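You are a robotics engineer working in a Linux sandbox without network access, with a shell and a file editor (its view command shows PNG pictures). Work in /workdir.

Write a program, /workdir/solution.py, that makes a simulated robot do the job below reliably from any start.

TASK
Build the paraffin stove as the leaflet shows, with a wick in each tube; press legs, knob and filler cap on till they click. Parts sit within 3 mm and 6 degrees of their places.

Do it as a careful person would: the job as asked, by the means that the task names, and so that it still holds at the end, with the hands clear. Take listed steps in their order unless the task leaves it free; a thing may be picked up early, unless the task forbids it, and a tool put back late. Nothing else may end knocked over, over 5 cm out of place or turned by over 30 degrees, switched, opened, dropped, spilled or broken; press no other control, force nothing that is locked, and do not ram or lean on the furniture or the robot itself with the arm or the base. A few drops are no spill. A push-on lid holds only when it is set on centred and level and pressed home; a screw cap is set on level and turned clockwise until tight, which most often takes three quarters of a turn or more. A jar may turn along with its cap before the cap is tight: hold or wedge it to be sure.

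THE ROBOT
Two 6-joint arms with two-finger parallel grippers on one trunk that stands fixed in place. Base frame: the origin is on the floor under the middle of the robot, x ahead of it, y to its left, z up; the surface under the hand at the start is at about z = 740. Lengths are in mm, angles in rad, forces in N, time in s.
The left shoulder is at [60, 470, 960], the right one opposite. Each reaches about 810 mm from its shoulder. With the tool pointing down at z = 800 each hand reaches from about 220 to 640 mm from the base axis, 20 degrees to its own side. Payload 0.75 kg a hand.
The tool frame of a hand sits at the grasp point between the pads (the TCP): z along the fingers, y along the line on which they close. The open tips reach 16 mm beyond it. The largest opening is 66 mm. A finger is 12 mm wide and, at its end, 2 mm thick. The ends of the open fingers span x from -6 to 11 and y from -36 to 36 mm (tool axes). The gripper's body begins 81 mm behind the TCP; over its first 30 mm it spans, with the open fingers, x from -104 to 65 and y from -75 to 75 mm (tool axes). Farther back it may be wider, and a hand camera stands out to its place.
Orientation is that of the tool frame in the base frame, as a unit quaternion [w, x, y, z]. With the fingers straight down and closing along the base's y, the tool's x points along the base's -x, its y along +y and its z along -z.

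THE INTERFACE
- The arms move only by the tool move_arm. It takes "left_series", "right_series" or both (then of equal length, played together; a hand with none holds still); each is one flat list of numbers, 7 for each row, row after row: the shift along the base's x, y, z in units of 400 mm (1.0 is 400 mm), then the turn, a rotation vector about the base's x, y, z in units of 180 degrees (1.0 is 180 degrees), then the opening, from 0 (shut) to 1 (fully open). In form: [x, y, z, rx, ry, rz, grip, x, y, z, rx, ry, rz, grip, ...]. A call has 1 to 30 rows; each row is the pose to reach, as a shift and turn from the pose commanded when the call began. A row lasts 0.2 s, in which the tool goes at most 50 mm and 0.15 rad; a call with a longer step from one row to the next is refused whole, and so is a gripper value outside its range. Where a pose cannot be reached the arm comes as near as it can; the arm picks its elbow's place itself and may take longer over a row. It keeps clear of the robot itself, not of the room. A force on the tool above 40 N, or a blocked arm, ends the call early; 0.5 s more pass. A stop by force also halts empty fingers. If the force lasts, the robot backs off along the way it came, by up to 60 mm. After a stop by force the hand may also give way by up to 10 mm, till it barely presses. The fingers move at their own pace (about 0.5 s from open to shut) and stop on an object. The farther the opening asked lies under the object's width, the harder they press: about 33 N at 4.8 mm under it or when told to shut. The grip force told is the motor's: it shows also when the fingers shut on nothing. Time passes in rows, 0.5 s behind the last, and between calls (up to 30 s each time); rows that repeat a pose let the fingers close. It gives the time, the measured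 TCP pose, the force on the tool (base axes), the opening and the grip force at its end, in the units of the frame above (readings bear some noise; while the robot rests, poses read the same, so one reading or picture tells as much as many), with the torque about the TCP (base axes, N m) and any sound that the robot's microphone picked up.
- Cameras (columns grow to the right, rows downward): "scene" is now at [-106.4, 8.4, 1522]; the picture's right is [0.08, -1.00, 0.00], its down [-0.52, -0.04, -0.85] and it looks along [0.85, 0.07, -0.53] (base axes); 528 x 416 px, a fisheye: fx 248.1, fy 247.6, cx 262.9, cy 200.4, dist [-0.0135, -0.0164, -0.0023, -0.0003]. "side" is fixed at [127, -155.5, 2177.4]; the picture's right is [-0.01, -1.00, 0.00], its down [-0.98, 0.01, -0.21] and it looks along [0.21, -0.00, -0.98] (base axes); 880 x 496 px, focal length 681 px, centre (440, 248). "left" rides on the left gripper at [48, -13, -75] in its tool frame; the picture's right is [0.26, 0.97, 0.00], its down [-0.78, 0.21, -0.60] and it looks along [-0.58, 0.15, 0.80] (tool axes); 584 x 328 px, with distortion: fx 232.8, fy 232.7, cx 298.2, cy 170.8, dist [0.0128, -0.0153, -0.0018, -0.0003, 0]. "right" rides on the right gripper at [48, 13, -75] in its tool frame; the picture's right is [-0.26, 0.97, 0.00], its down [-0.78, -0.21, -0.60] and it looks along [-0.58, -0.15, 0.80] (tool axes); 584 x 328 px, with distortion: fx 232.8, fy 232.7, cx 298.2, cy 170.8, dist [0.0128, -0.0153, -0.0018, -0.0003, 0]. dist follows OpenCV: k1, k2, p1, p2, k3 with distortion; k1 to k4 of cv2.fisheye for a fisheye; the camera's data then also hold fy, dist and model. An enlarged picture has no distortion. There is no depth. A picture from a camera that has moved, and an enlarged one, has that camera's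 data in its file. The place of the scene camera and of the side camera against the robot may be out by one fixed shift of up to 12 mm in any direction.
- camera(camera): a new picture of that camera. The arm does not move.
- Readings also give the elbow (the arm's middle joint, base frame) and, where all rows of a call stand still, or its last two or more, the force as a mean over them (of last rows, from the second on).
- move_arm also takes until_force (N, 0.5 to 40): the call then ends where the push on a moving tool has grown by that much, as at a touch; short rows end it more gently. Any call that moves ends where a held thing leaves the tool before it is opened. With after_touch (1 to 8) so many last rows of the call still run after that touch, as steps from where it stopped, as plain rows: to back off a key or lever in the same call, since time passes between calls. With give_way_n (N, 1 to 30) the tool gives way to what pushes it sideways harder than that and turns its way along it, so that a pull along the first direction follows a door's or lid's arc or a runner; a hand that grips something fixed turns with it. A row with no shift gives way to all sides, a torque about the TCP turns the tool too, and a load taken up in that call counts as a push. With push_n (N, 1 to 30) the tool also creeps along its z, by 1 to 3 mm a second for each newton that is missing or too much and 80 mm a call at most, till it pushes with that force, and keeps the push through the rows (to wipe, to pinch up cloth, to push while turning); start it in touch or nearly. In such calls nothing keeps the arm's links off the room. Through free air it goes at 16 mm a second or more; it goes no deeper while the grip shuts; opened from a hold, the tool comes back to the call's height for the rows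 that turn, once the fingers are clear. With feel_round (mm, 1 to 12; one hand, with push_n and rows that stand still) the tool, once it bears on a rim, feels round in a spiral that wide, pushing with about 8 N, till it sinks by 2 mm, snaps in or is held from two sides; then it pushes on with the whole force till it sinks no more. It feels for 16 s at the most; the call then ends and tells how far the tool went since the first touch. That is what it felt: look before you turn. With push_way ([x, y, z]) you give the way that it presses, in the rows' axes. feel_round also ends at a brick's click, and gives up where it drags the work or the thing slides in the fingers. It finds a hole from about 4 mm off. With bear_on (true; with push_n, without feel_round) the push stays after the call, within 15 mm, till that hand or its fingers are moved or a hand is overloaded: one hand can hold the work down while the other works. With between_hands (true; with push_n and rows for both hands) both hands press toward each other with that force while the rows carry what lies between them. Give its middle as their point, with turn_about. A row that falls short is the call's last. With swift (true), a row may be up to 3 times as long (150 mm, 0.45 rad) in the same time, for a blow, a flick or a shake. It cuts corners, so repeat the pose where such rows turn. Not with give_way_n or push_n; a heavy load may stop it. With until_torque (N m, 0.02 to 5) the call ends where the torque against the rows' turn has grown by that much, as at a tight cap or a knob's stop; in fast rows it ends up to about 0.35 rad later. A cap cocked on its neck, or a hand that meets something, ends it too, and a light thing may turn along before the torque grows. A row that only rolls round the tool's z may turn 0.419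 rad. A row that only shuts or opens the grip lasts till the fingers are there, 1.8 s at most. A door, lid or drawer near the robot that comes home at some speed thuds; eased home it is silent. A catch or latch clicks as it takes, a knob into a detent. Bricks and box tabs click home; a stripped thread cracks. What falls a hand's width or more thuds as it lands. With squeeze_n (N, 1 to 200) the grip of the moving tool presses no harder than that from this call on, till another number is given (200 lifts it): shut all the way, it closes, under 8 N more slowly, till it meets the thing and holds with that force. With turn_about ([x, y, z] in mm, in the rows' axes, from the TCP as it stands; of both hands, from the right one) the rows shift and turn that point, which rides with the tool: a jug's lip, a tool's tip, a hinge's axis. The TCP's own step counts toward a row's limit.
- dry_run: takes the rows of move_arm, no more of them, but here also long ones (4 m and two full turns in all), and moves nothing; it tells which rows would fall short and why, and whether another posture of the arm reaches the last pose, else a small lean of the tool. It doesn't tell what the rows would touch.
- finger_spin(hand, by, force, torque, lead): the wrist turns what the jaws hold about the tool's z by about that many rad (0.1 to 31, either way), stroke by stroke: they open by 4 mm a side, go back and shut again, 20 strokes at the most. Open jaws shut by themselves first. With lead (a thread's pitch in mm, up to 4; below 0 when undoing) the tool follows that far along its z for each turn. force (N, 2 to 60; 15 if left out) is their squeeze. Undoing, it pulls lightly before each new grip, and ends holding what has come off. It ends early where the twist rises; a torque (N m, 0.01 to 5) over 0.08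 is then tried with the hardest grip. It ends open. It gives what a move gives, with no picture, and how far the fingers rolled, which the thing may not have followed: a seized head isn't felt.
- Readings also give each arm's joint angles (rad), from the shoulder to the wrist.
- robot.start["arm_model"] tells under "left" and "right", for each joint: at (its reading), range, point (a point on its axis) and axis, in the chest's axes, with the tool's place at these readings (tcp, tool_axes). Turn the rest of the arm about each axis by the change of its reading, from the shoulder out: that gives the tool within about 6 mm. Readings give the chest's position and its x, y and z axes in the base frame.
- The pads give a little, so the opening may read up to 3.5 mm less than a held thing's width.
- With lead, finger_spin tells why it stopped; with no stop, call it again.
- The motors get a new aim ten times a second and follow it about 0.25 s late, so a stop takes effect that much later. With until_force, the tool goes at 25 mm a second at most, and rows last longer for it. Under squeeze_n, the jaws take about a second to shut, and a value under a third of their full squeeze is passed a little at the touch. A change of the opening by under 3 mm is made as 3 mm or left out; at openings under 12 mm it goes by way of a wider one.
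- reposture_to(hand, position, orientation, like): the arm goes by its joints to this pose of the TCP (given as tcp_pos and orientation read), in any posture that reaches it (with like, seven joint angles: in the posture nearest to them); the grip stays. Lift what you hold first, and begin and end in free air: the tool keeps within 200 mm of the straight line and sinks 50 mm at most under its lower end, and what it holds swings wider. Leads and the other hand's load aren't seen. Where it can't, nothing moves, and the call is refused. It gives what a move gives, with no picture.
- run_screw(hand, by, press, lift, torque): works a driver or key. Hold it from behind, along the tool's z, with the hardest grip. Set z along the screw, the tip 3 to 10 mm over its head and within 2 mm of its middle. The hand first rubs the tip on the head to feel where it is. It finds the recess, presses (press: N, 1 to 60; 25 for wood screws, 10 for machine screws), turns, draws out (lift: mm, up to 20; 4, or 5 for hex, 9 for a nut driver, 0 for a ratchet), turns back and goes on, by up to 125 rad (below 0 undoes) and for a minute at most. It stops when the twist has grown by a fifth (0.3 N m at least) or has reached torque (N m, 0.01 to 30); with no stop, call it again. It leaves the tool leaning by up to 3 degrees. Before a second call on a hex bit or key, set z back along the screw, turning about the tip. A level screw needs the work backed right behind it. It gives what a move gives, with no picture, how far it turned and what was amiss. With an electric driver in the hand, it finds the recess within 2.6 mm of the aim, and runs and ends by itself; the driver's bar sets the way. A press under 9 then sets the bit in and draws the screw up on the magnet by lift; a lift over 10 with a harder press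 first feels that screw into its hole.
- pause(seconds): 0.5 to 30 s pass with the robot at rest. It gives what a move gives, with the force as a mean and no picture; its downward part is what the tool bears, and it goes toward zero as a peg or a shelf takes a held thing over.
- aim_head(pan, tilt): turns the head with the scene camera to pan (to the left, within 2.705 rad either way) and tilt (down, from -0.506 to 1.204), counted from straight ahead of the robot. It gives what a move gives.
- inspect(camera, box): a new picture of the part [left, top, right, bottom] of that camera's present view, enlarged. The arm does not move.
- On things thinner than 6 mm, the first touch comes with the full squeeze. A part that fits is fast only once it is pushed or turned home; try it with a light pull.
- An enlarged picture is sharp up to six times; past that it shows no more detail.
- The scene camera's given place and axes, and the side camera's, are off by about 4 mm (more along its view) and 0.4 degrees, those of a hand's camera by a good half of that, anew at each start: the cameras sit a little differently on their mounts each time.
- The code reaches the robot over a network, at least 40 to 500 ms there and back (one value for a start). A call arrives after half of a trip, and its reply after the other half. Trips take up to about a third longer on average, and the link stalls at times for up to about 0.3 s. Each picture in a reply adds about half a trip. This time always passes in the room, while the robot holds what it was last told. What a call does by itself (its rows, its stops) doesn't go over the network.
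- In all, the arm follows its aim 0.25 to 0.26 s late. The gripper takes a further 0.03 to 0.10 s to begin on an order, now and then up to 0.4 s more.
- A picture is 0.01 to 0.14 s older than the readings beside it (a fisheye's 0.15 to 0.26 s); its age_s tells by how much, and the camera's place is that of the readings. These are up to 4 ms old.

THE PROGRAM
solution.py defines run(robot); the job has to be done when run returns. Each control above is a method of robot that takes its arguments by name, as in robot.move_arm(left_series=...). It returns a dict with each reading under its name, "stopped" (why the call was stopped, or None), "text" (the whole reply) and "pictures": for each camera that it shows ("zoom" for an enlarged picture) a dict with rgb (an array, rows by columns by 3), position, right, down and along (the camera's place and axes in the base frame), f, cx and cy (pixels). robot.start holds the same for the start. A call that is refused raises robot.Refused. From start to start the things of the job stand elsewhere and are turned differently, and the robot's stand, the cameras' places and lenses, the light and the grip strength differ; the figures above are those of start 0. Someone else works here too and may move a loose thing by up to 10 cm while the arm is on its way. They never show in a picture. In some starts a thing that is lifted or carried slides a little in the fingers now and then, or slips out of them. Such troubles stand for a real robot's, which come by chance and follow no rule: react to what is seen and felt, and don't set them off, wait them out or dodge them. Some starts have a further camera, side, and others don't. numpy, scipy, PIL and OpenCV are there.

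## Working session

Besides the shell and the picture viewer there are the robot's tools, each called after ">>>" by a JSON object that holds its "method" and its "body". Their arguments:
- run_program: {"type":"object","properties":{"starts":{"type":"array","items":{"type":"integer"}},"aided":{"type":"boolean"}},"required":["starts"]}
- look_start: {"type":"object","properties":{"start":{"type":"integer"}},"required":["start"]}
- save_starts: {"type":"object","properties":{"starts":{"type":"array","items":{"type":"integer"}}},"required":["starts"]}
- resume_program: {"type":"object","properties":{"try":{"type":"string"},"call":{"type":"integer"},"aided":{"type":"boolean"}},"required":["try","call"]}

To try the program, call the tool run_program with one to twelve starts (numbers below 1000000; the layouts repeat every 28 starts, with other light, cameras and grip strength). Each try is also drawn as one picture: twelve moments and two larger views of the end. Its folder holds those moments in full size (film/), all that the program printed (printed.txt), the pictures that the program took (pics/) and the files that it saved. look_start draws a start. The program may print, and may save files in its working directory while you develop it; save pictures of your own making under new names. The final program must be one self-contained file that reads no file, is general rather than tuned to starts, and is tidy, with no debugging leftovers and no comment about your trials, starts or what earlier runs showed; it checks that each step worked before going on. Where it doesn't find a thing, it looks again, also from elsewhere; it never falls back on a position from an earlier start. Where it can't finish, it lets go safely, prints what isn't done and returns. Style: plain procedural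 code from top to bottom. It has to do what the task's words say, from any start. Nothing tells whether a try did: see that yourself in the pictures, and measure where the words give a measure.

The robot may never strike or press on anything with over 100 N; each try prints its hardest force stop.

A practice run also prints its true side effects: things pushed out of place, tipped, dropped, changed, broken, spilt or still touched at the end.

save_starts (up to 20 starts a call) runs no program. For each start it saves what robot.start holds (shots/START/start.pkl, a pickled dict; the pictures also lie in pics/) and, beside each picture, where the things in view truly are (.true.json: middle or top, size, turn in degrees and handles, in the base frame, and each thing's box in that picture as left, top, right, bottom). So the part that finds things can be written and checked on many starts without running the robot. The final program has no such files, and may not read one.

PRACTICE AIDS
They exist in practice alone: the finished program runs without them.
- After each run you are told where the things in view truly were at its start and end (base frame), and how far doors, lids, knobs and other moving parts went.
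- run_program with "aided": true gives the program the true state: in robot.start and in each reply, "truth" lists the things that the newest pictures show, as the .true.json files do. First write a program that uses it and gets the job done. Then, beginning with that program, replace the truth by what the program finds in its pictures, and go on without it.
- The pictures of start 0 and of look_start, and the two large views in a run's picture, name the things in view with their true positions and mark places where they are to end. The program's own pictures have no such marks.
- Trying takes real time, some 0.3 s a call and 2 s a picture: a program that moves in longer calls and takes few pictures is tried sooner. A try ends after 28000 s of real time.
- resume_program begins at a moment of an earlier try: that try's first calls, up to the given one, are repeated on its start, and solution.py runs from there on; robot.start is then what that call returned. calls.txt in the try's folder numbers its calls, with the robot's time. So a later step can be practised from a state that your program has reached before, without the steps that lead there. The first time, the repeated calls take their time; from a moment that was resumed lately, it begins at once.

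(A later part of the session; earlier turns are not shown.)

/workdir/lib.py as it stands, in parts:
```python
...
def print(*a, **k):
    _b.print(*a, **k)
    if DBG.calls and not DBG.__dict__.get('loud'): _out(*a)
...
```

>>> {"method": "run_program", "body": {"starts": [84,85,86,87,88,89,90,91,92,93,94,95]}}

```text
start 84: the program ran to its end; ended at 1399 s after 784 calls; force stops 0; side effects: none; picture: runs/032_start84/film.png
truly, at the start (base frame, mm): stove tank middle [482.0, -171.0, 819.0], turned -90.0 degrees; glass fibre wick middle [320.0, 164.0, 793.0], turned -90.0 degrees; glass fibre wick middle [320.0, 128.0, 793.0], turned -90.0 degrees; glass fibre wick middle [320.0, 92.0, 793.0], turned -90.0 degrees; glass fibre wick middle [320.0, 56.0, 793.0], turned -90.0 degrees; glass fibre wick middle [365.0, 164.0, 793.0], turned -90.0 degrees; glass fibre wick middle [365.0, 128.0, 793.0], turned -90.0 degrees; glass fibre wick middle [365.0, 92.0, 793.0], turned -90.0 degrees; glass fibre wick middle [365.0, 56.0, 793.0], turned -90.0 degrees; inner sleeve middle [415.0, -346.0, 794.0], turned -90.0 degrees; outer sleeve middle [398.0, -492.0, 797.0], turned 93.0 degrees; wind shield middle [579.0, -466.0, 798.0], turned 98.0 degrees; flame spreader middle [325.0, -371.0, 766.0], turned -90.0 degrees; pot stand middle [510.0, 84.0, 775.0], turned -90.0 degrees; stove leg middle [320.0, 4.0, 840.0], turned -90.0 degrees; stove leg middle [320.0, -36.0, 840.0], turned -90.0 degrees
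truly, at the end (base frame, mm): stove tank middle [482.0, -171.0, 819.0], turned -90.0 degrees; glass fibre wick middle [470.0, -136.0, 855.0], turned -168.0 degrees; glass fibre wick middle [500.0, -207.0, 855.0], turned -165.0 degrees; glass fibre wick middle [520.0, -156.0, 855.0], turned -109.0 degrees; glass fibre wick middle [521.0, -186.0, 855.0], turned -122.0 degrees; glass fibre wick middle [450.0, -157.0, 855.0], turned 177.0 degrees; glass fibre wick middle [471.0, -207.0, 855.0], turned -111.0 degrees; glass fibre wick middle [450.0, -185.0, 855.0], turned -120.0 degrees; glass fibre wick middle [500.0, -135.0, 855.0], turned -112.0 degrees; inner sleeve middle [486.0, -170.0, 920.0], turned -75.0 degrees; outer sleeve middle [486.0, -170.0, 923.0], turned 136.0 degrees; wind shield middle [486.0, -171.0, 924.0], turned 128.0 degrees; flame spreader middle [486.0, -170.0, 969.0], turned -60.0 degrees; pot stand middle [510.0, 84.0, 775.0], turned -90.0 degrees; stove leg middle [441.0, -95.0, 903.0], turned -105.0 degrees; stove leg middle [573.0, -171.0, 903.0], turned -119.0 degrees
trying again: the wick has slipped out of the fingers
trying again: the wick is no longer where it was
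trying again: the leg has slipped out of the fingers
trying again: the leg is no longer where it was
trying again: the leg is no longer where it was
trying again: the leg is no longer where it was
trying again: the leg is no longer where it was
trying again: the leg is no longer where it was
trying again: the leg is no longer where it was
trying again: the leg is no longer where it was
trying again: the leg is no longer where it was
trying again: the leg cannot be gripped where it is
trying again: the leg cannot be gripped where it is
stopped: the leg could not be fitted; not fitted: leg, pot stand

start 85: the program ran to its end; ended at 1112 s after 579 calls; force stops 0; side effects: st knob on the floor; picture: runs/032_start85/film.png
truly, at the start (base frame, mm): stove tank middle [532.0, 6.0, 819.0], turned -91.0 degrees; glass fibre wick middle [376.0, 344.0, 793.0], turned -91.0 degrees; glass fibre wick middle [375.0, 308.0, 793.0], turned -91.0 degrees; glass fibre wick middle [375.0, 272.0, 793.0], turned -91.0 degrees; glass fibre wick middle [374.0, 236.0, 793.0], turned -91.0 degrees; glass fibre wick middle [421.0, 343.0, 793.0], turned -91.0 degrees; glass fibre wick middle [420.0, 307.0, 793.0], turned -91.0 degrees; glass fibre wick middle [420.0, 271.0, 793.0], turned -91.0 degrees; glass fibre wick middle [419.0, 235.0, 793.0], turned -91.0 degrees; inner sleeve middle [462.0, -168.0, 794.0], turned -91.0 degrees; outer sleeve middle [449.0, -334.0, 797.0], turned 7.0 degrees; wind shield middle [662.0, -252.0, 798.0], turned -28.0 degrees; flame spreader middle [372.0, -191.0, 766.0], turned -91.0 degrees; pot stand middle [565.0, 260.0, 775.0], turned -91.0 degrees; stove leg middle [373.0, 184.0, 840.0], turned -91.0 degrees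; stove leg middle [373.0, 144.0, 840.0], turned -91.0 degrees
truly, at the end (base frame, mm): stove tank middle [566.0, -34.0, 819.0], turned -92.0 degrees; glass fibre wick middle [376.0, 344.0, 793.0], turned -91.0 degrees; glass fibre wick middle [375.0, 308.0, 793.0], turned -91.0 degrees; glass fibre wick middle [375.0, 272.0, 793.0], turned -91.0 degrees; glass fibre wick middle [374.0, 236.0, 793.0], turned -91.0 degrees; glass fibre wick middle [421.0, 343.0, 793.0], turned -91.0 degrees; glass fibre wick middle [420.0, 307.0, 793.0], turned -91.0 degrees; glass fibre wick middle [420.0, 271.0, 793.0], turned -91.0 degrees; glass fibre wick middle [419.0, 235.0, 793.0], turned -91.0 degrees; inner sleeve middle [462.0, -168.0, 794.0], turned -91.0 degrees; outer sleeve middle [449.0, -334.0, 797.0], turned 7.0 degrees; wind shield middle [662.0, -252.0, 798.0], turned -28.0 degrees; flame spreader middle [372.0, -191.0, 766.0], turned -91.0 degrees; pot stand middle [565.0, 260.0, 775.0], turned -91.0 degrees; stove leg middle [373.0, 184.0, 840.0], turned -91.0 degrees; stove leg middle [373.0, 144.0, 840.0], turned -91.0 degrees
trying again: the stove is no longer where it was
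trying again: the knob has slipped out of the fingers
trying again: the knob is no longer where it was
trying again: the knob was not found
trying again: the knob was not found
trying again: the knob was not found
trying again: the knob is no longer where it was
trying again: the knob was not found
trying again: the knob was not found
trying again: the knob was not found
trying again: the knob was not found
stopped: the knob could not be fitted; not fitted: knob, wick, wick, wick, wick, wick, wick, wick, wick, inner sleeve, outer sleeve, wind shield, flame spreader, leg, leg, leg, pot stand

start 86: the program ran to its end; ended at 1278 s after 714 calls; force stops 0; side effects: none; picture: runs/032_start86/film.png
truly, at the start (base frame, mm): stove tank middle [482.0, -109.0, 819.0], turned -92.0 degrees; glass fibre wick middle [330.0, 230.0, 793.0], turned -92.0 degrees; glass fibre wick middle [329.0, 194.0, 793.0], turned -92.0 degrees; glass fibre wick middle [328.0, 158.0, 793.0], turned -92.0 degrees; glass fibre wick middle [327.0, 122.0, 793.0], turned -92.0 degrees; glass fibre wick middle [375.0, 229.0, 793.0], turned -92.0 degrees; glass fibre wick middle [374.0, 193.0, 793.0], turned -92.0 degrees; glass fibre wick middle [373.0, 157.0, 793.0], turned -92.0 degrees; glass fibre wick middle [372.0, 121.0, 793.0], turned -92.0 degrees; inner sleeve middle [411.0, -282.0, 794.0], turned -92.0 degrees; outer sleeve middle [408.0, -506.0, 794.0], turned -127.0 degrees; wind shield middle [534.0, -340.0, 798.0], turned -92.0 degrees; flame spreader middle [320.0, -305.0, 766.0], turned -92.0 degrees; pot stand middle [517.0, 145.0, 775.0], turned -92.0 degrees; stove leg middle [325.0, 70.0, 840.0], turned -92.0 degrees; stove leg middle [324.0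, 30.0, 840.0], turned -92.0 degrees
truly, at the end (base frame, mm): stove tank middle [430.0, -84.0, 819.0], turned -92.0 degrees; glass fibre wick middle [468.0, -100.0, 855.0], turned -143.0 degrees; glass fibre wick middle [450.0, -48.0, 856.0], turned -70.0 degrees; glass fibre wick middle [420.0, -47.0, 856.0], turned -80.0 degrees; glass fibre wick middle [398.0, -67.0, 855.0], turned 41.0 degrees; glass fibre wick middle [469.0, -71.0, 855.0], turned -81.0 degrees; glass fibre wick middle [446.0, -120.0, 855.0], turned -66.0 degrees; glass fibre wick middle [416.0, -119.0, 855.0], turned -84.0 degrees; glass fibre wick middle [397.0, -97.0, 856.0], turned -61.0 degrees; inner sleeve middle [426.0, -67.0, 920.0], turned 160.0 degrees; outer sleeve middle [408.0, -506.0, 794.0], turned -127.0 degrees; wind shield middle [534.0, -340.0, 798.0], turned -92.0 degrees; flame spreader middle [320.0, -305.0, 766.0], turned -92.0 degrees; pot stand middle [517.0, 145.0, 775.0], turned -92.0 degrees; stove leg middle [325.0, 70.0, 840.0], turned -92.0 degrees; stove leg middle [324.0, 30.0, 840.0], turned -92.0 degrees
trying again: the left arm could not be calibrated
trying again: the knob has slipped out of the fingers
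trying again: the wick has slipped out of the fingers
trying again: the wick lies otherwise than it seemed
trying again: the fingers missed the wick
trying again: the wick lies otherwise than it seemed
trying again: the inner sleeve has slipped out of the fingers
trying again: the inner sleeve is no longer where it was
trying again: the inner sleeve is no longer where it was
trying again: the inner sleeve is no longer where it was
trying again: the inner sleeve lies otherwise than it seemed
trying again: the inner sleeve is no longer where it was
trying again: the inner sleeve is no longer where it was
trying again: the inner sleeve is no longer where it was
trying again: the inner sleeve is no longer where it was
trying again: the inner sleeve is no longer where it was
stopped: the inner sleeve could not be fitted; not fitted: inner sleeve, outer sleeve, wind shield, flame spreader, leg, leg, leg, pot stand

start 87: the program ran to its end; ended at 753 s after 476 calls; force stops 2, the hardest at 43 N; side effects: none; picture: runs/032_start87/film.png
truly, at the start (base frame, mm): stove tank middle [483.0, -113.0, 819.0], turned -89.0 degrees; glass fibre wick middle [317.0, 220.0, 793.0], turned -89.0 degrees; glass fibre wick middle [317.0, 184.0, 793.0], turned -89.0 degrees; glass fibre wick middle [318.0, 148.0, 793.0], turned -89.0 degrees; glass fibre wick middle [318.0, 112.0, 793.0], turned -89.0 degrees; glass fibre wick middle [362.0, 220.0, 793.0], turned -89.0 degrees; glass fibre wick middle [362.0, 184.0, 793.0], turned -89.0 degrees; glass fibre wick middle [363.0, 148.0, 793.0], turned -89.0 degrees; glass fibre wick middle [363.0, 112.0, 793.0], turned -89.0 degrees; inner sleeve middle [418.0, -289.0, 794.0], turned -89.0 degrees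; outer sleeve middle [356.0, -509.0, 795.0], turned -21.0 degrees; wind shield middle [590.0, -406.0, 798.0], turned 147.0 degrees; flame spreader middle [302.0, -332.0, 766.0], turned -35.0 degrees; pot stand middle [508.0, 142.0, 775.0], turned -89.0 degrees; stove leg middle [319.0, 60.0, 840.0], turned -89.0 degrees; stove leg middle [319.0, 20.0, 840.0], turned -89.0 degrees
truly, at the end (base frame, mm): stove tank middle [483.0, -113.0, 819.0], turned -89.0 degrees; glass fibre wick middle [471.0, -150.0, 855.0], turned -44.0 degrees; glass fibre wick middle [500.0, -149.0, 855.0], turned -159.0 degrees; glass fibre wick middle [520.0, -98.0, 855.0], turned -109.0 degrees; glass fibre wick middle [521.0, -128.0, 855.0], turned -118.0 degrees; glass fibre wick middle [500.0, -78.0, 855.0], turned -73.0 degrees; glass fibre wick middle [471.0, -78.0, 855.0], turned -65.0 degrees; glass fibre wick middle [419.0, 114.0, 756.0], turned -7.0 degrees; glass fibre wick middle [451.0, -128.0, 856.0], turned -22.0 degrees; inner sleeve middle [418.0, -289.0, 794.0], turned -89.0 degrees; outer sleeve middle [356.0, -509.0, 795.0], turned -21.0 degrees; wind shield middle [590.0, -406.0, 798.0], turned 147.0 degrees; flame spreader middle [302.0, -332.0, 766.0], turned -35.0 degrees; pot stand middle [508.0, 142.0, 775.0], turned -89.0 degrees; stove leg middle [319.0, 60.0, 840.0], turned -89.0 degrees; stove leg middle [319.0, 20.0, 840.0], turned -89.0 degrees
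trying again: the wick has slipped out of the fingers
trying again: the wick is no longer where it was
trying again: the wick is no longer where it was
trying again: the wick cannot be gripped where it is
trying again: the wick cannot be gripped where it is
trying again: the wick cannot be gripped where it is
trying again: the wick cannot be gripped where it is
trying again: the wick cannot be gripped where it is
trying again: the wick cannot be gripped where it is
trying again: the wick cannot be gripped where it is
trying again: the wick cannot be gripped where it is
stopped: the wick could not be fitted; not fitted: wick, inner sleeve, outer sleeve, wind shield, flame spreader, leg, leg, leg, pot stand

start 88: the program ran to its end; ended at 603 s after 315 calls; force stops 0; side effects: st filler on the floor; picture: runs/032_start88/film.png
truly, at the start (base frame, mm): stove tank middle [486.0, -56.0, 819.0], turned -92.0 degrees; glass fibre wick middle [333.0, 283.0, 793.0], turned -92.0 degrees; glass fibre wick middle [332.0, 247.0, 793.0], turned -92.0 degrees; glass fibre wick middle [331.0, 211.0, 793.0], turned -92.0 degrees; glass fibre wick middle [330.0, 175.0, 793.0], turned -92.0 degrees; glass fibre wick middle [378.0, 282.0, 793.0], turned -92.0 degrees; glass fibre wick middle [377.0, 246.0, 793.0], turned -92.0 degrees; glass fibre wick middle [376.0, 210.0, 793.0], turned -92.0 degrees; glass fibre wick middle [375.0, 174.0, 793.0], turned -92.0 degrees; inner sleeve middle [414.0, -229.0, 794.0], turned -92.0 degrees; outer sleeve middle [353.0, -445.0, 795.0], turned 115.0 degrees; wind shield middle [572.0, -293.0, 798.0], turned 42.0 degrees; flame spreader middle [323.0, -252.0, 766.0], turned -92.0 degrees; pot stand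 middle [521.0, 198.0, 775.0], turned -92.0 degrees; stove leg middle [329.0, 123.0, 840.0], turned -92.0 degrees; stove leg middle [328.0, 83.0, 840.0], turned -92.0 degrees
truly, at the end (base frame, mm): stove tank middle [486.0, -56.0, 819.0], turned -92.0 degrees; glass fibre wick middle [333.0, 283.0, 793.0], turned -92.0 degrees; glass fibre wick middle [332.0, 247.0, 793.0], turned -92.0 degrees; glass fibre wick middle [331.0, 211.0, 793.0], turned -92.0 degrees; glass fibre wick middle [330.0, 175.0, 793.0], turned -92.0 degrees; glass fibre wick middle [378.0, 282.0, 793.0], turned -92.0 degrees; glass fibre wick middle [377.0, 246.0, 793.0], turned -92.0 degrees; glass fibre wick middle [376.0, 210.0, 793.0], turned -92.0 degrees; glass fibre wick middle [375.0, 174.0, 793.0], turned -92.0 degrees; inner sleeve middle [414.0, -229.0, 794.0], turned -92.0 degrees; outer sleeve middle [353.0, -445.0, 795.0], turned 115.0 degrees; wind shield middle [572.0, -293.0, 798.0], turned 42.0 degrees; flame spreader middle [323.0, -252.0, 766.0], turned -92.0 degrees; pot stand middle [521.0, 198.0, 775.0], turned -92.0 degrees; stove leg middle [329.0, 123.0, 840.0], turned -92.0 degrees; stove leg middle [328.0, 83.0, 840.0], turned -92.0 degrees
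trying again: the filler cap has slipped out of the fingers
trying again: the filler cap was not found
trying again: the filler cap cannot be gripped where it is
trying again: the filler cap is no longer where it was
trying again: the filler cap was not found
trying again: the filler cap cannot be gripped where it is
trying again: the filler cap cannot be gripped where it is
trying again: the filler cap cannot be gripped where it is
trying again: the filler cap cannot be gripped where it is
trying again: the filler cap cannot be gripped where it is
stopped: the filler cap could not be fitted; not fitted: filler cap, knob, wick, wick, wick, wick, wick, wick, wick, wick, inner sleeve, outer sleeve, wind shield, flame spreader, leg, leg, leg, pot stand

start 89: the program ran to its end; ended at 1518 s after 882 calls; force stops 0; side effects: none; picture: runs/032_start89/film.png
truly, at the start (base frame, mm): stove tank middle [484.0, 55.0, 819.0], turned -91.0 degrees; glass fibre wick middle [325.0, 392.0, 793.0], turned -91.0 degrees; glass fibre wick middle [325.0, 356.0, 793.0], turned -91.0 degrees; glass fibre wick middle [325.0, 320.0, 793.0], turned -91.0 degrees; glass fibre wick middle [324.0, 284.0, 793.0], turned -91.0 degrees; glass fibre wick middle [370.0, 391.0, 793.0], turned -91.0 degrees; glass fibre wick middle [370.0, 355.0, 793.0], turned -91.0 degrees; glass fibre wick middle [370.0, 319.0, 793.0], turned -91.0 degrees; glass fibre wick middle [369.0, 283.0, 793.0], turned -91.0 degrees; inner sleeve middle [416.0, -119.0, 794.0], turned -91.0 degrees; outer sleeve middle [424.0, -220.0, 797.0], turned -179.0 degrees; wind shield middle [577.0, -215.0, 798.0], turned 171.0 degrees; flame spreader middle [325.0, -143.0, 766.0], turned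 -91.0 degrees; pot stand middle [515.0, 310.0, 775.0], turned -91.0 degrees; stove leg middle [324.0, 232.0, 840.0], turned -91.0 degrees; stove leg middle [324.0, 192.0, 840.0], turned -91.0 degrees
truly, at the end (base frame, mm): stove tank middle [484.0, 55.0, 819.0], turned -91.0 degrees; glass fibre wick middle [522.0, 40.0, 855.0], turned -107.0 degrees; glass fibre wick middle [502.0, 19.0, 855.0], turned -60.0 degrees; glass fibre wick middle [473.0, 20.0, 855.0], turned -94.0 degrees; glass fibre wick middle [452.0, 41.0, 855.0], turned -15.0 degrees; glass fibre wick middle [524.0, 70.0, 855.0], turned -100.0 degrees; glass fibre wick middle [452.0, 71.0, 855.0], turned -95.0 degrees; glass fibre wick middle [503.0, 90.0, 855.0], turned -99.0 degrees; glass fibre wick middle [473.0, 91.0, 855.0], turned -83.0 degrees; inner sleeve middle [488.0, 55.0, 920.0], turned -76.0 degrees; outer sleeve middle [488.0, 55.0, 923.0], turned 154.0 degrees; wind shield middle [488.0, 54.0, 924.0], turned 150.0 degrees; flame spreader middle [488.0, 55.0, 969.0], turned -76.0 degrees; pot stand middle [515.0, 310.0, 775.0], turned -91.0 degrees; stove leg middle [575.0, 54.0, 903.0], turned -102.0 degrees; stove leg middle [444.0, 132.0, 903.0], turned -83.0 degrees
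trying again: the wick has slipped out of the fingers
trying again: the wick cannot be gripped where it is
trying again: the wick cannot be gripped where it is
trying again: the wick cannot be gripped where it is
trying again: the wick cannot be gripped where it is
trying again: the wick cannot be gripped where it is
trying again: the wick cannot be gripped where it is
trying again: the wick is no longer where it was
trying again: the outer sleeve has slipped out of the fingers
trying again: the outer sleeve is no longer where it was
trying again: the leg has slipped out of the fingers
trying again: the leg is no longer where it was
trying again: the leg is no longer where it was
trying again: the leg is no longer where it was
trying again: the leg is no longer where it was
trying again: the leg cannot be gripped where it is
trying again: the leg cannot be gripped where it is
trying again: the leg is no longer where it was
trying again: the leg is no longer where it was
trying again: the leg is no longer where it was
stopped: the leg could not be fitted; not fitted: leg, pot stand

start 90: the program ran to its end; ended at 688 s after 478 calls; force stops 0; side effects: none; picture: runs/032_start90/film.png
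truly, at the start (base frame, mm): stove tank middle [490.0, -55.0, 819.0], turned -91.0 degrees; glass fibre wick middle [333.0, 283.0, 793.0], turned -91.0 degrees; glass fibre wick middle [333.0, 247.0, 793.0], turned -91.0 degrees; glass fibre wick middle [332.0, 211.0, 793.0], turned -91.0 degrees; glass fibre wick middle [331.0, 175.0, 793.0], turned -91.0 degrees; glass fibre wick middle [378.0, 282.0, 793.0], turned -91.0 degrees; glass fibre wick middle [378.0, 246.0, 793.0], turned -91.0 degrees; glass fibre wick middle [377.0, 210.0, 793.0], turned -91.0 degrees; glass fibre wick middle [376.0, 174.0, 793.0], turned -91.0 degrees; inner sleeve middle [420.0, -228.0, 794.0], turned -91.0 degrees; outer sleeve middle [342.0, -421.0, 797.0], turned 175.0 degrees; wind shield middle [577.0, -355.0, 798.0], turned 173.0 degrees; flame spreader middle [329.0, -252.0, 766.0], turned -91.0 degrees; pot stand middle [522.0, 200.0, 775.0], turned -91.0 degrees; stove leg middle [331.0, 123.0, 840.0], turned -91.0 degrees; stove leg middle [330.0, 83.0, 840.0], turned -91.0 degrees
truly, at the end (base frame, mm): stove tank middle [490.0, -55.0, 819.0], turned -91.0 degrees; glass fibre wick middle [528.0, -41.0, 855.0], turned -69.0 degrees; glass fibre wick middle [508.0, -19.0, 855.0], turned -67.0 degrees; glass fibre wick middle [477.0, -90.0, 855.0], turned -67.0 degrees; glass fibre wick middle [456.0, -69.0, 855.0], turned -51.0 degrees; glass fibre wick middle [528.0, -70.0, 855.0], turned -74.0 degrees; glass fibre wick middle [506.0, -91.0, 855.0], turned -67.0 degrees; glass fibre wick middle [399.0, 197.0, 779.0], turned -81.0 degrees; glass fibre wick middle [479.0, -19.0, 855.0], turned -81.0 degrees; inner sleeve middle [420.0, -228.0, 794.0], turned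 -91.0 degrees; outer sleeve middle [342.0, -421.0, 797.0], turned 175.0 degrees; wind shield middle [577.0, -355.0, 798.0], turned 173.0 degrees; flame spreader middle [329.0, -252.0, 766.0], turned -91.0 degrees; pot stand middle [522.0, 200.0, 775.0], turned -91.0 degrees; stove leg middle [331.0, 123.0, 840.0], turned -91.0 degrees; stove leg middle [330.0, 83.0, 840.0], turned -91.0 degrees
trying again: the wick has slipped out of the fingers
trying again: the wick cannot be gripped where it is
trying again: the wick cannot be gripped where it is
trying again: the wick cannot be gripped where it is
trying again: the wick cannot be gripped where it is
trying again: the wick cannot be gripped where it is
trying again: the wick cannot be gripped where it is
trying again: the wick cannot be gripped where it is
trying again: the wick cannot be gripped where it is
trying again: the wick cannot be gripped where it is
trying again: the wick cannot be gripped where it is
stopped: the wick could not be fitted; not fitted: wick, inner sleeve, outer sleeve, wind shield, flame spreader, leg, leg, leg, pot stand

start 91: the program ran to its end; ended at 779 s after 494 calls; force stops 0; side effects: st wick1 on the floor; picture: runs/032_start91/film.png
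truly, at the start (base frame, mm): stove tank middle [480.0, -70.0, 819.0], turned -90.0 degrees; glass fibre wick middle [318.0, 265.0, 793.0], turned -90.0 degrees; glass fibre wick middle [318.0, 229.0, 793.0], turned -90.0 degrees; glass fibre wick middle [318.0, 193.0, 793.0], turned -90.0 degrees; glass fibre wick middle [318.0, 157.0, 793.0], turned -90.0 degrees; glass fibre wick middle [363.0, 265.0, 793.0], turned -90.0 degrees; glass fibre wick middle [363.0, 229.0, 793.0], turned -90.0 degrees; glass fibre wick middle [363.0, 193.0, 793.0], turned -90.0 degrees; glass fibre wick middle [363.0, 157.0, 793.0], turned -90.0 degrees; inner sleeve middle [410.0, -290.0, 794.0], turned 134.0 degrees; outer sleeve middle [386.0, -477.0, 793.0], turned -38.0 degrees; wind shield middle [568.0, -338.0, 798.0], turned 155.0 degrees; flame spreader middle [323.0, -270.0, 766.0], turned -90.0 degrees; pot stand middle [508.0, 185.0, 775.0], turned -90.0 degrees; stove leg middle [318.0, 105.0, 840.0], turned -90.0 degrees; stove leg middle [318.0, 65.0, 840.0], turned -90.0 degrees
truly, at the end (base frame, mm): stove tank middle [479.0, -70.0, 819.0], turned -90.0 degrees; glass fibre wick middle [497.0, -106.0, 855.0], turned -48.0 degrees; glass fibre wick middle [64.0, 280.0, 4.0], turned 40.0 degrees; glass fibre wick middle [467.0, -34.0, 855.0], turned -65.0 degrees; glass fibre wick middle [518.0, -84.0, 855.0], turned -120.0 degrees; glass fibre wick middle [518.0, -55.0, 855.0], turned -74.0 degrees; glass fibre wick middle [497.0, -34.0, 855.0], turned -73.0 degrees; glass fibre wick middle [468.0, -106.0, 855.0], turned -63.0 degrees; glass fibre wick middle [447.0, -84.0, 855.0], turned -56.0 degrees; inner sleeve middle [410.0, -290.0, 794.0], turned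 134.0 degrees; outer sleeve middle [386.0, -477.0, 793.0], turned -38.0 degrees; wind shield middle [568.0, -338.0, 798.0], turned 155.0 degrees; flame spreader middle [323.0, -270.0, 766.0], turned -90.0 degrees; pot stand middle [508.0, 185.0, 775.0], turned -90.0 degrees; stove leg middle [318.0, 105.0, 840.0], turned -90.0 degrees; stove leg middle [318.0, 65.0, 840.0], turned -90.0 degrees
trying again: the wick has slipped out of the fingers
trying again: the wick cannot be gripped where it is
trying again: the wick cannot be gripped where it is
trying again: the wick lies otherwise than it seemed
trying again: the wick cannot be gripped where it is
trying again: the wick lies otherwise than it seemed
trying again: the fingers missed the wick
trying again: the wick cannot be gripped where it is
trying again: the wick lies otherwise than it seemed
trying again: the wick lies otherwise than it seemed
trying again: the wick lies otherwise than it seemed
stopped: the wick could not be fitted; not fitted: wick, inner sleeve, outer sleeve, wind shield, flame spreader, leg, leg, leg, pot stand

start 92: the program ran to its end; ended at 835 s after 501 calls; force stops 0; side effects: st wick3 on the floor; picture: runs/032_start92/film.png
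truly, at the start (base frame, mm): stove tank middle [490.0, 28.0, 819.0], turned -91.0 degrees; glass fibre wick middle [334.0, 366.0, 793.0], turned -91.0 degrees; glass fibre wick middle [333.0, 330.0, 793.0], turned -91.0 degrees; glass fibre wick middle [333.0, 294.0, 793.0], turned -91.0 degrees; glass fibre wick middle [332.0, 258.0, 793.0], turned -91.0 degrees; glass fibre wick middle [379.0, 365.0, 793.0], turned -91.0 degrees; glass fibre wick middle [378.0, 329.0, 793.0], turned -91.0 degrees; glass fibre wick middle [378.0, 293.0, 793.0], turned -91.0 degrees; glass fibre wick middle [377.0, 257.0, 793.0], turned -91.0 degrees; inner sleeve middle [424.0, -168.0, 794.0], turned 10.0 degrees; outer sleeve middle [367.0, -330.0, 797.0], turned 113.0 degrees; wind shield middle [594.0, -206.0, 798.0], turned -6.0 degrees; flame spreader middle [329.0, -169.0, 766.0], turned -91.0 degrees; pot stand middle [523.0, 282.0, 775.0], turned -91.0 degrees; stove leg middle [331.0, 206.0, 840.0], turned -91.0 degrees; stove leg middle [330.0, 166.0, 840.0], turned -91.0 degrees
truly, at the end (base frame, mm): stove tank middle [490.0, 28.0, 819.0], turned -91.0 degrees; glass fibre wick middle [528.0, 13.0, 855.0], turned -132.0 degrees; glass fibre wick middle [508.0, 64.0, 855.0], turned -94.0 degrees; glass fibre wick middle [479.0, 64.0, 855.0], turned -91.0 degrees; glass fibre wick middle [-17.0, 277.0, 4.0], turned -171.0 degrees; glass fibre wick middle [528.0, 43.0, 855.0], turned -86.0 degrees; glass fibre wick middle [506.0, -8.0, 855.0], turned -72.0 degrees; glass fibre wick middle [478.0, -7.0, 855.0], turned -85.0 degrees; glass fibre wick middle [457.0, 14.0, 855.0], turned -43.0 degrees; inner sleeve middle [424.0, -168.0, 794.0], turned 10.0 degrees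; outer sleeve middle [367.0, -330.0, 797.0], turned 113.0 degrees; wind shield middle [594.0, -206.0, 798.0], turned -6.0 degrees; flame spreader middle [329.0, -169.0, 766.0], turned -91.0 degrees; pot stand middle [523.0, 282.0, 775.0], turned -91.0 degrees; stove leg middle [331.0, 206.0, 840.0], turned -91.0 degrees; stove leg middle [330.0, 166.0, 840.0], turned -91.0 degrees
trying again: the wick has slipped out of the fingers
trying again: the wick is no longer where it was
trying again: the fingers missed the wick
trying again: the fingers missed the wick
trying again: the fingers missed the wick
trying again: the wick cannot be gripped where it is
trying again: the wick lies otherwise than it seemed
trying again: the wick lies otherwise than it seemed
trying again: the wick cannot be gripped where it is
trying again: the wick cannot be gripped where it is
trying again: the wick cannot be gripped where it is
stopped: the wick could not be fitted; not fitted: wick, inner sleeve, outer sleeve, wind shield, flame spreader, leg, leg, leg, pot stand

start 93: the program ran to its end; ended at 753 s after 473 calls; force stops 0; side effects: none; picture: runs/032_start93/film.png
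truly, at the start (base frame, mm): stove tank middle [488.0, -34.0, 819.0], turned -91.0 degrees; glass fibre wick middle [329.0, 303.0, 793.0], turned -91.0 degrees; glass fibre wick middle [329.0, 267.0, 793.0], turned -91.0 degrees; glass fibre wick middle [328.0, 231.0, 793.0], turned -91.0 degrees; glass fibre wick middle [328.0, 195.0, 793.0], turned -91.0 degrees; glass fibre wick middle [374.0, 302.0, 793.0], turned -91.0 degrees; glass fibre wick middle [374.0, 266.0, 793.0], turned -91.0 degrees; glass fibre wick middle [373.0, 230.0, 793.0], turned -91.0 degrees; glass fibre wick middle [373.0, 194.0, 793.0], turned -91.0 degrees; inner sleeve middle [414.0, -245.0, 794.0], turned -27.0 degrees; outer sleeve middle [366.0, -356.0, 797.0], turned -170.0 degrees; wind shield middle [573.0, -358.0, 798.0], turned 109.0 degrees; flame spreader middle [329.0, -232.0, 766.0], turned -91.0 degrees; pot stand middle [518.0, 221.0, 775.0], turned -91.0 degrees; stove leg middle [328.0, 143.0, 840.0], turned -91.0 degrees; stove leg middle [327.0, 103.0, 840.0], turned -91.0 degrees
truly, at the end (base frame, mm): stove tank middle [488.0, -33.0, 819.0], turned -91.0 degrees; glass fibre wick middle [526.0, -19.0, 855.0], turned -75.0 degrees; glass fibre wick middle [506.0, 3.0, 855.0], turned -81.0 degrees; glass fibre wick middle [476.0, -68.0, 855.0], turned -60.0 degrees; glass fibre wick middle [455.0, -48.0, 855.0], turned -47.0 degrees; glass fibre wick middle [526.0, -48.0, 855.0], turned -73.0 degrees; glass fibre wick middle [505.0, -69.0, 855.0], turned -66.0 degrees; glass fibre wick middle [396.0, 220.0, 779.0], turned -86.0 degrees; glass fibre wick middle [476.0, 3.0, 855.0], turned -83.0 degrees; inner sleeve middle [414.0, -245.0, 794.0], turned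 -27.0 degrees; outer sleeve middle [366.0, -356.0, 797.0], turned -170.0 degrees; wind shield middle [573.0, -358.0, 798.0], turned 109.0 degrees; flame spreader middle [329.0, -232.0, 766.0], turned -91.0 degrees; pot stand middle [518.0, 221.0, 775.0], turned -91.0 degrees; stove leg middle [328.0, 143.0, 840.0], turned -91.0 degrees; stove leg middle [327.0, 103.0, 840.0], turned -91.0 degrees
trying again: the wick has slipped out of the fingers
trying again: the wick cannot be gripped where it is
trying again: the wick cannot be gripped where it is
trying again: the wick cannot be gripped where it is
trying again: the wick cannot be gripped where it is
trying again: the wick cannot be gripped where it is
trying again: the wick cannot be gripped where it is
trying again: the wick cannot be gripped where it is
trying again: the wick cannot be gripped where it is
trying again: the wick cannot be gripped where it is
trying again: the wick cannot be gripped where it is
stopped: the wick could not be fitted; not fitted: wick, inner sleeve, outer sleeve, wind shield, flame spreader, leg, leg, leg, pot stand

start 94: the program ran to its end; ended at 885 s after 556 calls; force stops 0; side effects: none; picture: runs/032_start94/film.png
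truly, at the start (base frame, mm): stove tank middle [492.0, -64.0, 819.0], turned -91.0 degrees; glass fibre wick middle [333.0, 273.0, 793.0], turned -91.0 degrees; glass fibre wick middle [333.0, 237.0, 793.0], turned -91.0 degrees; glass fibre wick middle [333.0, 201.0, 793.0], turned -91.0 degrees; glass fibre wick middle [332.0, 165.0, 793.0], turned -91.0 degrees; glass fibre wick middle [378.0, 272.0, 793.0], turned -91.0 degrees; glass fibre wick middle [378.0, 236.0, 793.0], turned -91.0 degrees; glass fibre wick middle [378.0, 200.0, 793.0], turned -91.0 degrees; glass fibre wick middle [377.0, 164.0, 793.0], turned -91.0 degrees; inner sleeve middle [405.0, -253.0, 794.0], turned -124.0 degrees; outer sleeve middle [319.0, -385.0, 797.0], turned 37.0 degrees; wind shield middle [572.0, -360.0, 798.0], turned 10.0 degrees; flame spreader middle [298.0, -204.0, 766.0], turned 7.0 degrees; pot stand middle [523.0, 191.0, 775.0], turned -91.0 degrees; stove leg middle [332.0, 113.0, 840.0], turned -91.0 degrees; stove leg middle [331.0, 73.0, 840.0], turned -91.0 degrees
truly, at the end (base frame, mm): stove tank middle [492.0, -64.0, 819.0], turned -90.0 degrees; glass fibre wick middle [530.0, -49.0, 855.0], turned -69.0 degrees; glass fibre wick middle [510.0, -28.0, 855.0], turned -83.0 degrees; glass fibre wick middle [479.0, -99.0, 855.0], turned -64.0 degrees; glass fibre wick middle [481.0, -28.0, 855.0], turned -101.0 degrees; glass fibre wick middle [530.0, -78.0, 855.0], turned -66.0 degrees; glass fibre wick middle [510.0, -99.0, 855.0], turned -71.0 degrees; glass fibre wick middle [381.0, 226.0, 786.0], turned -102.0 degrees; glass fibre wick middle [459.0, -78.0, 855.0], turned -64.0 degrees; inner sleeve middle [405.0, -253.0, 794.0], turned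 -124.0 degrees; outer sleeve middle [319.0, -385.0, 797.0], turned 37.0 degrees; wind shield middle [572.0, -360.0, 798.0], turned 10.0 degrees; flame spreader middle [298.0, -204.0, 766.0], turned 7.0 degrees; pot stand middle [523.0, 191.0, 775.0], turned -91.0 degrees; stove leg middle [332.0, 113.0, 840.0], turned -91.0 degrees; stove leg middle [331.0, 73.0, 840.0], turned -91.0 degrees
trying again: the wick has slipped out of the fingers
trying again: the wick is no longer where it was
trying again: the fingers missed the wick
trying again: the wick is no longer where it was
trying again: the wick lies otherwise than it seemed
trying again: the wick lies otherwise than it seemed
trying again: the wick is no longer where it was
trying again: the wick is no longer where it was
trying again: the wick lies otherwise than it seemed
trying again: the fingers missed the wick
trying again: the fingers missed the wick
stopped: the wick could not be fitted; not fitted: wick, inner sleeve, outer sleeve, wind shield, flame spreader, leg, leg, leg, pot stand

start 95: the program ran to its end; ended at 1355 s after 822 calls; force stops 0; side effects: none; picture: runs/032_start95/film.png
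truly, at the start (base frame, mm): stove tank middle [480.0, -20.0, 819.0], turned -90.0 degrees; glass fibre wick middle [318.0, 315.0, 793.0], turned -90.0 degrees; glass fibre wick middle [318.0, 279.0, 793.0], turned -90.0 degrees; glass fibre wick middle [318.0, 243.0, 793.0], turned -90.0 degrees; glass fibre wick middle [318.0, 207.0, 793.0], turned -90.0 degrees; glass fibre wick middle [363.0, 315.0, 793.0], turned -90.0 degrees; glass fibre wick middle [363.0, 279.0, 793.0], turned -90.0 degrees; glass fibre wick middle [363.0, 243.0, 793.0], turned -90.0 degrees; glass fibre wick middle [363.0, 207.0, 793.0], turned -90.0 degrees; inner sleeve middle [413.0, -195.0, 794.0], turned -90.0 degrees; outer sleeve middle [323.0, -374.0, 797.0], turned -140.0 degrees; wind shield middle [582.0, -323.0, 798.0], turned -105.0 degrees; flame spreader middle [310.0, -219.0, 766.0], turned -168.0 degrees; pot stand middle [508.0, 235.0, 775.0], turned -90.0 degrees; stove leg middle [318.0, 155.0, 840.0], turned -90.0 degrees; stove leg middle [318.0, 115.0, 840.0], turned -90.0 degrees
truly, at the end (base frame, mm): stove tank middle [480.0, -20.0, 819.0], turned -91.0 degrees; glass fibre wick middle [519.0, -35.0, 855.0], turned -132.0 degrees; glass fibre wick middle [499.0, 15.0, 855.0], turned -86.0 degrees; glass fibre wick middle [469.0, 15.0, 855.0], turned -74.0 degrees; glass fibre wick middle [447.0, -34.0, 855.0], turned -51.0 degrees; glass fibre wick middle [519.0, -6.0, 855.0], turned -88.0 degrees; glass fibre wick middle [498.0, -56.0, 855.0], turned -67.0 degrees; glass fibre wick middle [468.0, -56.0, 855.0], turned -83.0 degrees; glass fibre wick middle [448.0, -5.0, 855.0], turned 86.0 degrees; inner sleeve middle [484.0, -20.0, 920.0], turned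 -60.0 degrees; outer sleeve middle [484.0, -20.0, 923.0], turned -91.0 degrees; wind shield middle [482.0, -20.0, 924.0], turned -71.0 degrees; flame spreader middle [485.0, -19.0, 969.0], turned 147.0 degrees; pot stand middle [508.0, 235.0, 775.0], turned -90.0 degrees; stove leg middle [350.0, 147.0, 775.0], turned -143.0 degrees; stove leg middle [440.0, 56.0, 903.0], turned -81.0 degrees
trying again: the wick has slipped out of the fingers
trying again: the leg has slipped out of the fingers
trying again: the leg is no longer where it was
trying again: the leg is no longer where it was
trying again: the leg is no longer where it was
trying again: the leg is no longer where it was
trying again: the leg lies otherwise than it seemed
trying again: the leg is no longer where it was
trying again: the leg is no longer where it was
trying again: the leg cannot be gripped where it is
trying again: the leg cannot be gripped where it is
trying again: the leg cannot be gripped where it is
stopped: the leg could not be fitted; not fitted: leg, pot stand
```

```bash
cd /workdir && for d in runs/032_*; do echo "== $d"; grep -v "fit" $d/say.txt | grep -A9 "DROP" | grep "DROP\|search\|pick_up\|SOUND\|DONE" | grep -v "not found" | cut -c1-110 | awk '!s[$0]++' | head -12; done
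```

```text
== runs/032_start84
[365] DROP wick [-115.  328.  394.]
[366] SOUND heard: thud
[376] pick_up wick right -5.0 t60d h73 width 6.6 [2.0, 13.5, -0.3]
[389] === DONE wick 9 time 666.5 real 1076.05
[561] DROP leg [-45.  64. 384.]
[562] SOUND heard: thud
[572] search leg [ 278. -369.  758.] [-0.05  1.    0.07]
[581] pick_up leg right -0.7 t40d h161 width 8.7 [1.1, 1.7, -0.2]
[603] SOUND heard: snap
[606] === DONE leg 15 time 1020.1 real 1597.82
== runs/032_start85
[195] DROP knob [-269.   74.  142.]
[196] SOUND heard: thud, thud
== runs/032_start86
[205] DROP knob [-130. -122.   57.]
[220] pick_up knob right -5.6 t85d h14 width 17.5 [0.5, -0.3, -3.7]
[239] SOUND heard: snap
[242] === DONE knob 2 time 407.6 real 612.39
[253] pick_up wick right -1.9 t50d h73 width 6.5 [0.6, 7.5, -1.7]
[256] DROP wick [-93. 139. 292.]
[257] SOUND heard: thud
[271] search wick [362.  36. 757.] [0.99 0.16 0.  ]
[281] pick_up wick left -4.3 t50d h73 width 6.5 [1.8, -2.7, -2.1]
[300] === DONE wick 3 time 528.2 real 804.74
[556] DROP inner sleeve [  1. -10. 223.]
[566] search inner sleeve [ 268. -274.  797.] [ 0.06 -0.    1.  ]
== runs/032_start87
[351] DROP wick [-106.  275.  144.]
[352] SOUND heard: thud
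[364] pick_up wick left -4.4 t60d h73 width 6.6 [-1.1, 1.3, -0.5]
[378] === DONE wick 9 time 593.5 real 940.75
== runs/032_start88
[117] DROP filler cap [-227.  -83.  207.]
[118] SOUND heard: thud, thud
== runs/032_start89
[276] DROP wick [-76. 297. 133.]
[290] search wick [265. 209. 753.] [-0.01  1.   -0.02]
[298] pick_up wick left -1.9 t40u h73 width 6.5 [3.0, 1.4, -1.7]
[315] === DONE wick 5 time 560.6 real 979.92
[748] DROP leg [-133.   18.  232.]
[749] SOUND heard: thud
[758] search leg [ 238. -151.  755.] [ 0.04  1.   -0.08]
[773] search leg [ 238. -165.  756.] [ 0.04  1.   -0.08]
[794] search leg [238. 226. 755.] [-0.02  1.    0.05]
[813] search leg [ 238. -166.  756.] [ 0.05  0.99 -0.09]
== runs/032_start90
[322] DROP wick [-84. 270. 119.]
[334] search wick [649.  58. 756.] [ 0.08  1.   -0.02]
[344] pick_up wick left -3.2 t60d h73 width 6.6 [3.6, -0.4, 0.6]
[368] === DONE wick 7 time 558.6 real 962.6
[377] pick_up wick left -0.9 t50d h73 width 6.6 [0.4, -0.2, -2.2]
== runs/032_start91
[300] DROP wick [-209.  279.  326.]
[301] SOUND heard: thud, thud
[310] search wick [645.  43. 757.] [ 0.04  1.   -0.  ]
[319] pick_up wick left -3.8 t60d h73 width 6.5 [1.7, 0.9, -4.6]
[352] === DONE wick 7 time 574.5 real 970.33
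== runs/032_start92
[356] DROP wick [-144.  292.  223.]
[357] SOUND heard: thud, thud, thud
[368] search wick [269. 238. 751.] [ 0.  1. -0.]
[379] pick_up wick left -1.8 t60d h73 width 6.5 [1.5, 0.2, -1.9]
[398] === DONE wick 9 time 666.4 real 1096.63
== runs/032_start93
[329] DROP wick [-99. 265. 138.]
[330] SOUND heard: thud
[340] search wick [662. 324. 791.] [-0.01 -0.03  1.  ]
[350] pick_up wick left -2.4 t60d h73 width 6.5 [4.5, -0.1, -1.1]
[368] === DONE wick 7 time 619.2 real 1060.86
== runs/032_start94
[303] DROP wick [-105.  289.  180.]
[304] SOUND heard: thud
[315] search wick [397. 177. 793.] [0.19 0.16 0.97]
[324] pick_up wick left -3.3 t60d h73 width 6.6 [2.6, -1.3, 1.0]
[351] === DONE wick 7 time 568.0 real 963.81
== runs/032_start95
[378] DROP wick [-81. 138. 198.]
[379] SOUND heard: thud
[391] search wick [370. 161. 757.] [0.08 1.   0.  ]
[404] pick_up wick left -1.8 t60d h73 width 6.5 [-0.2, 0.9, -2.5]
[426] === DONE wick 9 time 704.7 real 1262.67
[639] DROP leg [-63. 110. 208.]
[640] SOUND heard: thud
[651] search leg [ 551. -257.  760.] [-0.03  1.    0.03]
[661] pick_up leg left 0.7 t70u h161 width 8.5 [3.8, -1.3, -2.2]
[678] SOUND heard: snap
[681] === DONE leg 16 time 1086.9 real 1843.42
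```

```bash
cd /workdir && ls runs/032_start84/film; python3 - <<'E'
import cv2,glob
for s in (84,):
    for f in sorted(glob.glob(f'/workdir/runs/032_start{s}/film/*'))[-3:]: print(f, cv2.imread(f).shape)
print(cv2.imread('/workdir/runs/032_start84/film.png').shape)
E
```

```text
00_0s.png
01_62s.png
02_114s.png
03_157s.png
04_220s.png
05_315s.png
06_486s.png
07_669s.png
08_829s.png
09_969s.png
10_1223s.png
11_1399s.png
/workdir/runs/032_start84/film/09_969s.png (400, 640, 3)
/workdir/runs/032_start84/film/10_1223s.png (400, 640, 3)
/workdir/runs/032_start84/film/11_1399s.png (400, 640, 3)
(1000, 1280, 3)
```

```bash
cd /workdir && python3 - <<'E'
import cv2,numpy as np
ims=[]
for s in (84,89,95,86,87,90):
    im=cv2.imread(f'runs/032_start{s}/film.png')[600:1000,0:640].copy()
    cv2.putText(im,str(s),(5,390),0,0.8,(0,255,255),2); ims.append(im)
cv2.imwrite('pics/a.png',np.vstack([np.hstack(ims[i:i+2]) for i in (0,2,4)]))
E
ls runs/032_start84/pics | tail -3
```

```text
838_zoom.png
841_zoom.json
841_zoom.png
```

View /workdir/pics/a.png

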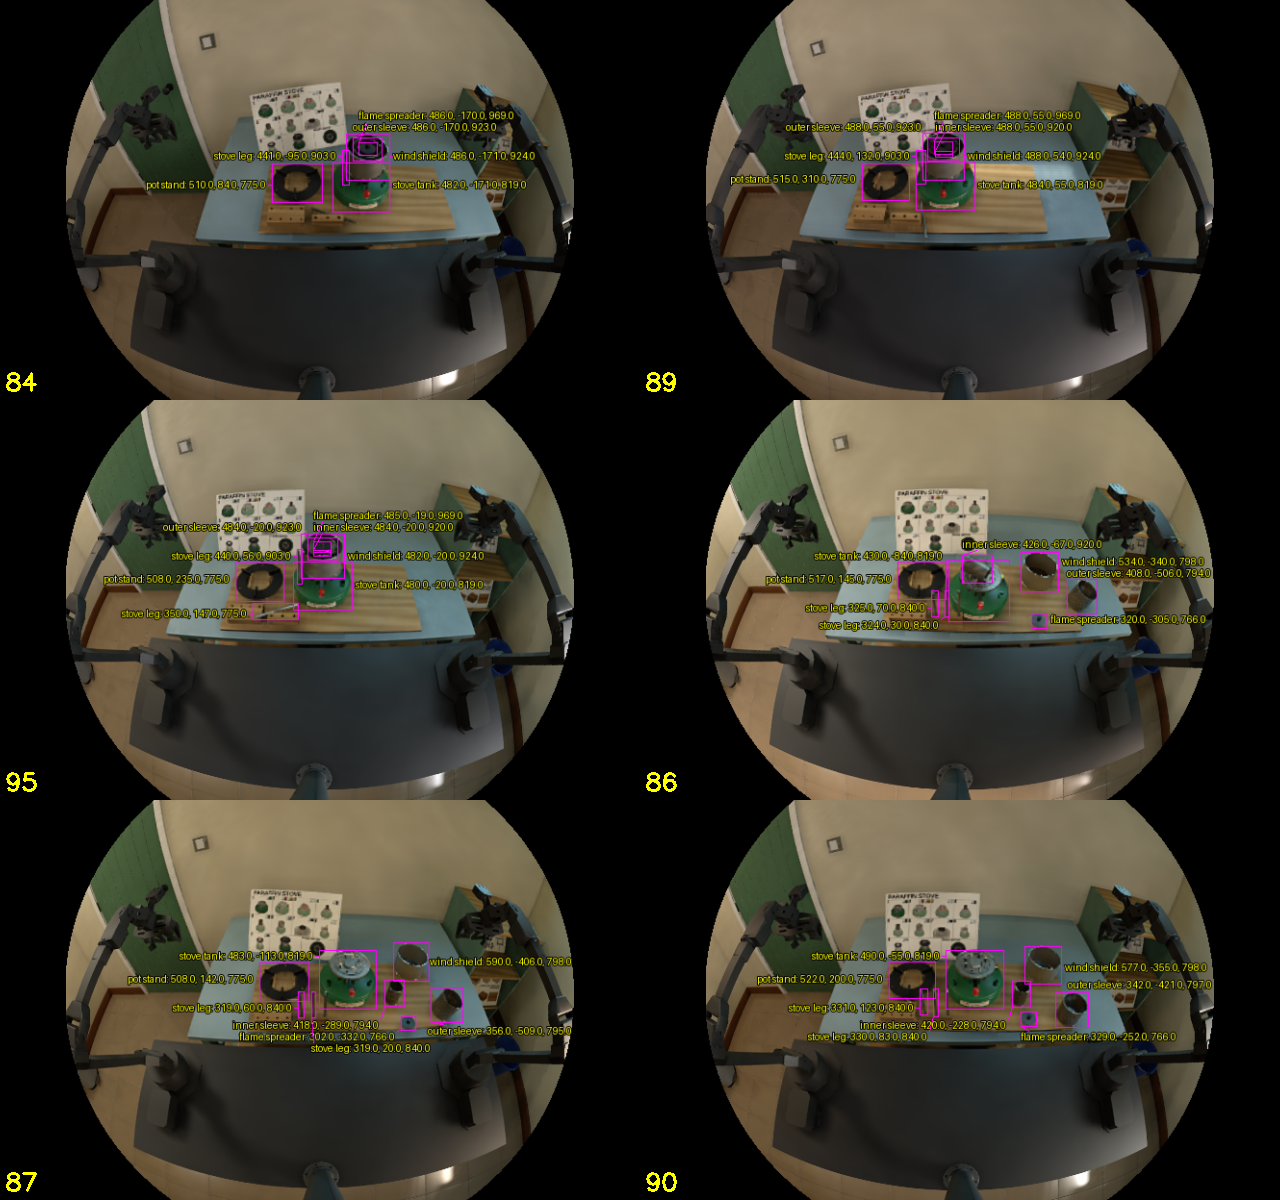

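```bash
cd /workdir && cat > t50.py <<'E'
import sys,re,pickle,glob,json,cv2,numpy as np
def tiles_after(d,call):
    """picture files of the first six scene zooms in a row after this call"""
    log=pickle.load(open(d+'/log.pkl','rb'))[0] if 0 else None
    calls=[l for l in open(d+'/calls.txt')]
    return calls
if __name__=='__main__':
    d=sys.argv[1]; print(''.join(open(d+'/calls.txt').readlines()[0:30])[:2500]); print(sorted(glob.glob(d+'/pics/*'))[:24])
E
python3 t50.py runs/032_start87 | cut -c1-700
```

```text
1 2.0 s reposture_to
2 3.8 s reposture_to
3 5.3 s reposture_to
4 7.1 s reposture_to
5 8.5 s aim_head
6 8.7 s camera
7 8.9 s inspect
8 9.6 s inspect
9 10.9 s inspect
10 11.2 s inspect
11 11.4 s inspect
12 11.7 s inspect
13 12.0 s inspect
14 12.2 s inspect
15 43.4 s reposture_to
16 44.8 s reposture_to
17 45.8 s move_arm
18 46.0 s inspect
19 48.8 s reposture_to
20 51.1 s reposture_to
21 52.2 s reposture_to
22 53.2 s move_arm
23 53.5 s inspect
24 56.0 s reposture_to
25 58.0 s reposture_to
26 60.1 s reposture_to
27 61.2 s move_arm
28 61.3 s inspect
29 63.9 s reposture_to
30 66.0 s reposture_to

['runs/032_start87/pics/000_left.json', 'runs/032_start87/pics/000_left.png', 'runs/032_start87/pics/000_right.json', 'runs/032_start87/pics/000_right.png', 'runs/032_start87/pics/000_scene.json', 'runs/032_start87/pics/000_scene.png', 'runs/032_start87/pics/000_side.json', 'runs/032_start87/pics/000_side.png', 'runs/032_start87/pics/007_scene.json', 'runs/032_start87/pics/007_scene.png', 'runs/032_start87/pics/008_zoom.json', 'runs/032_start87/pics/008_zoom.png', 'runs/032_start87/pics/009_zoom.json', 'runs/032_start87/pics/009_zoom.png', 'runs/032_start87/pics/010_zoom.json', 'runs/032_start87/pics/010_zoom.png', 'runs/032_start87/pics/011_zoom.json', 'runs/032_start87/pics/011_zoom.png',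 
```

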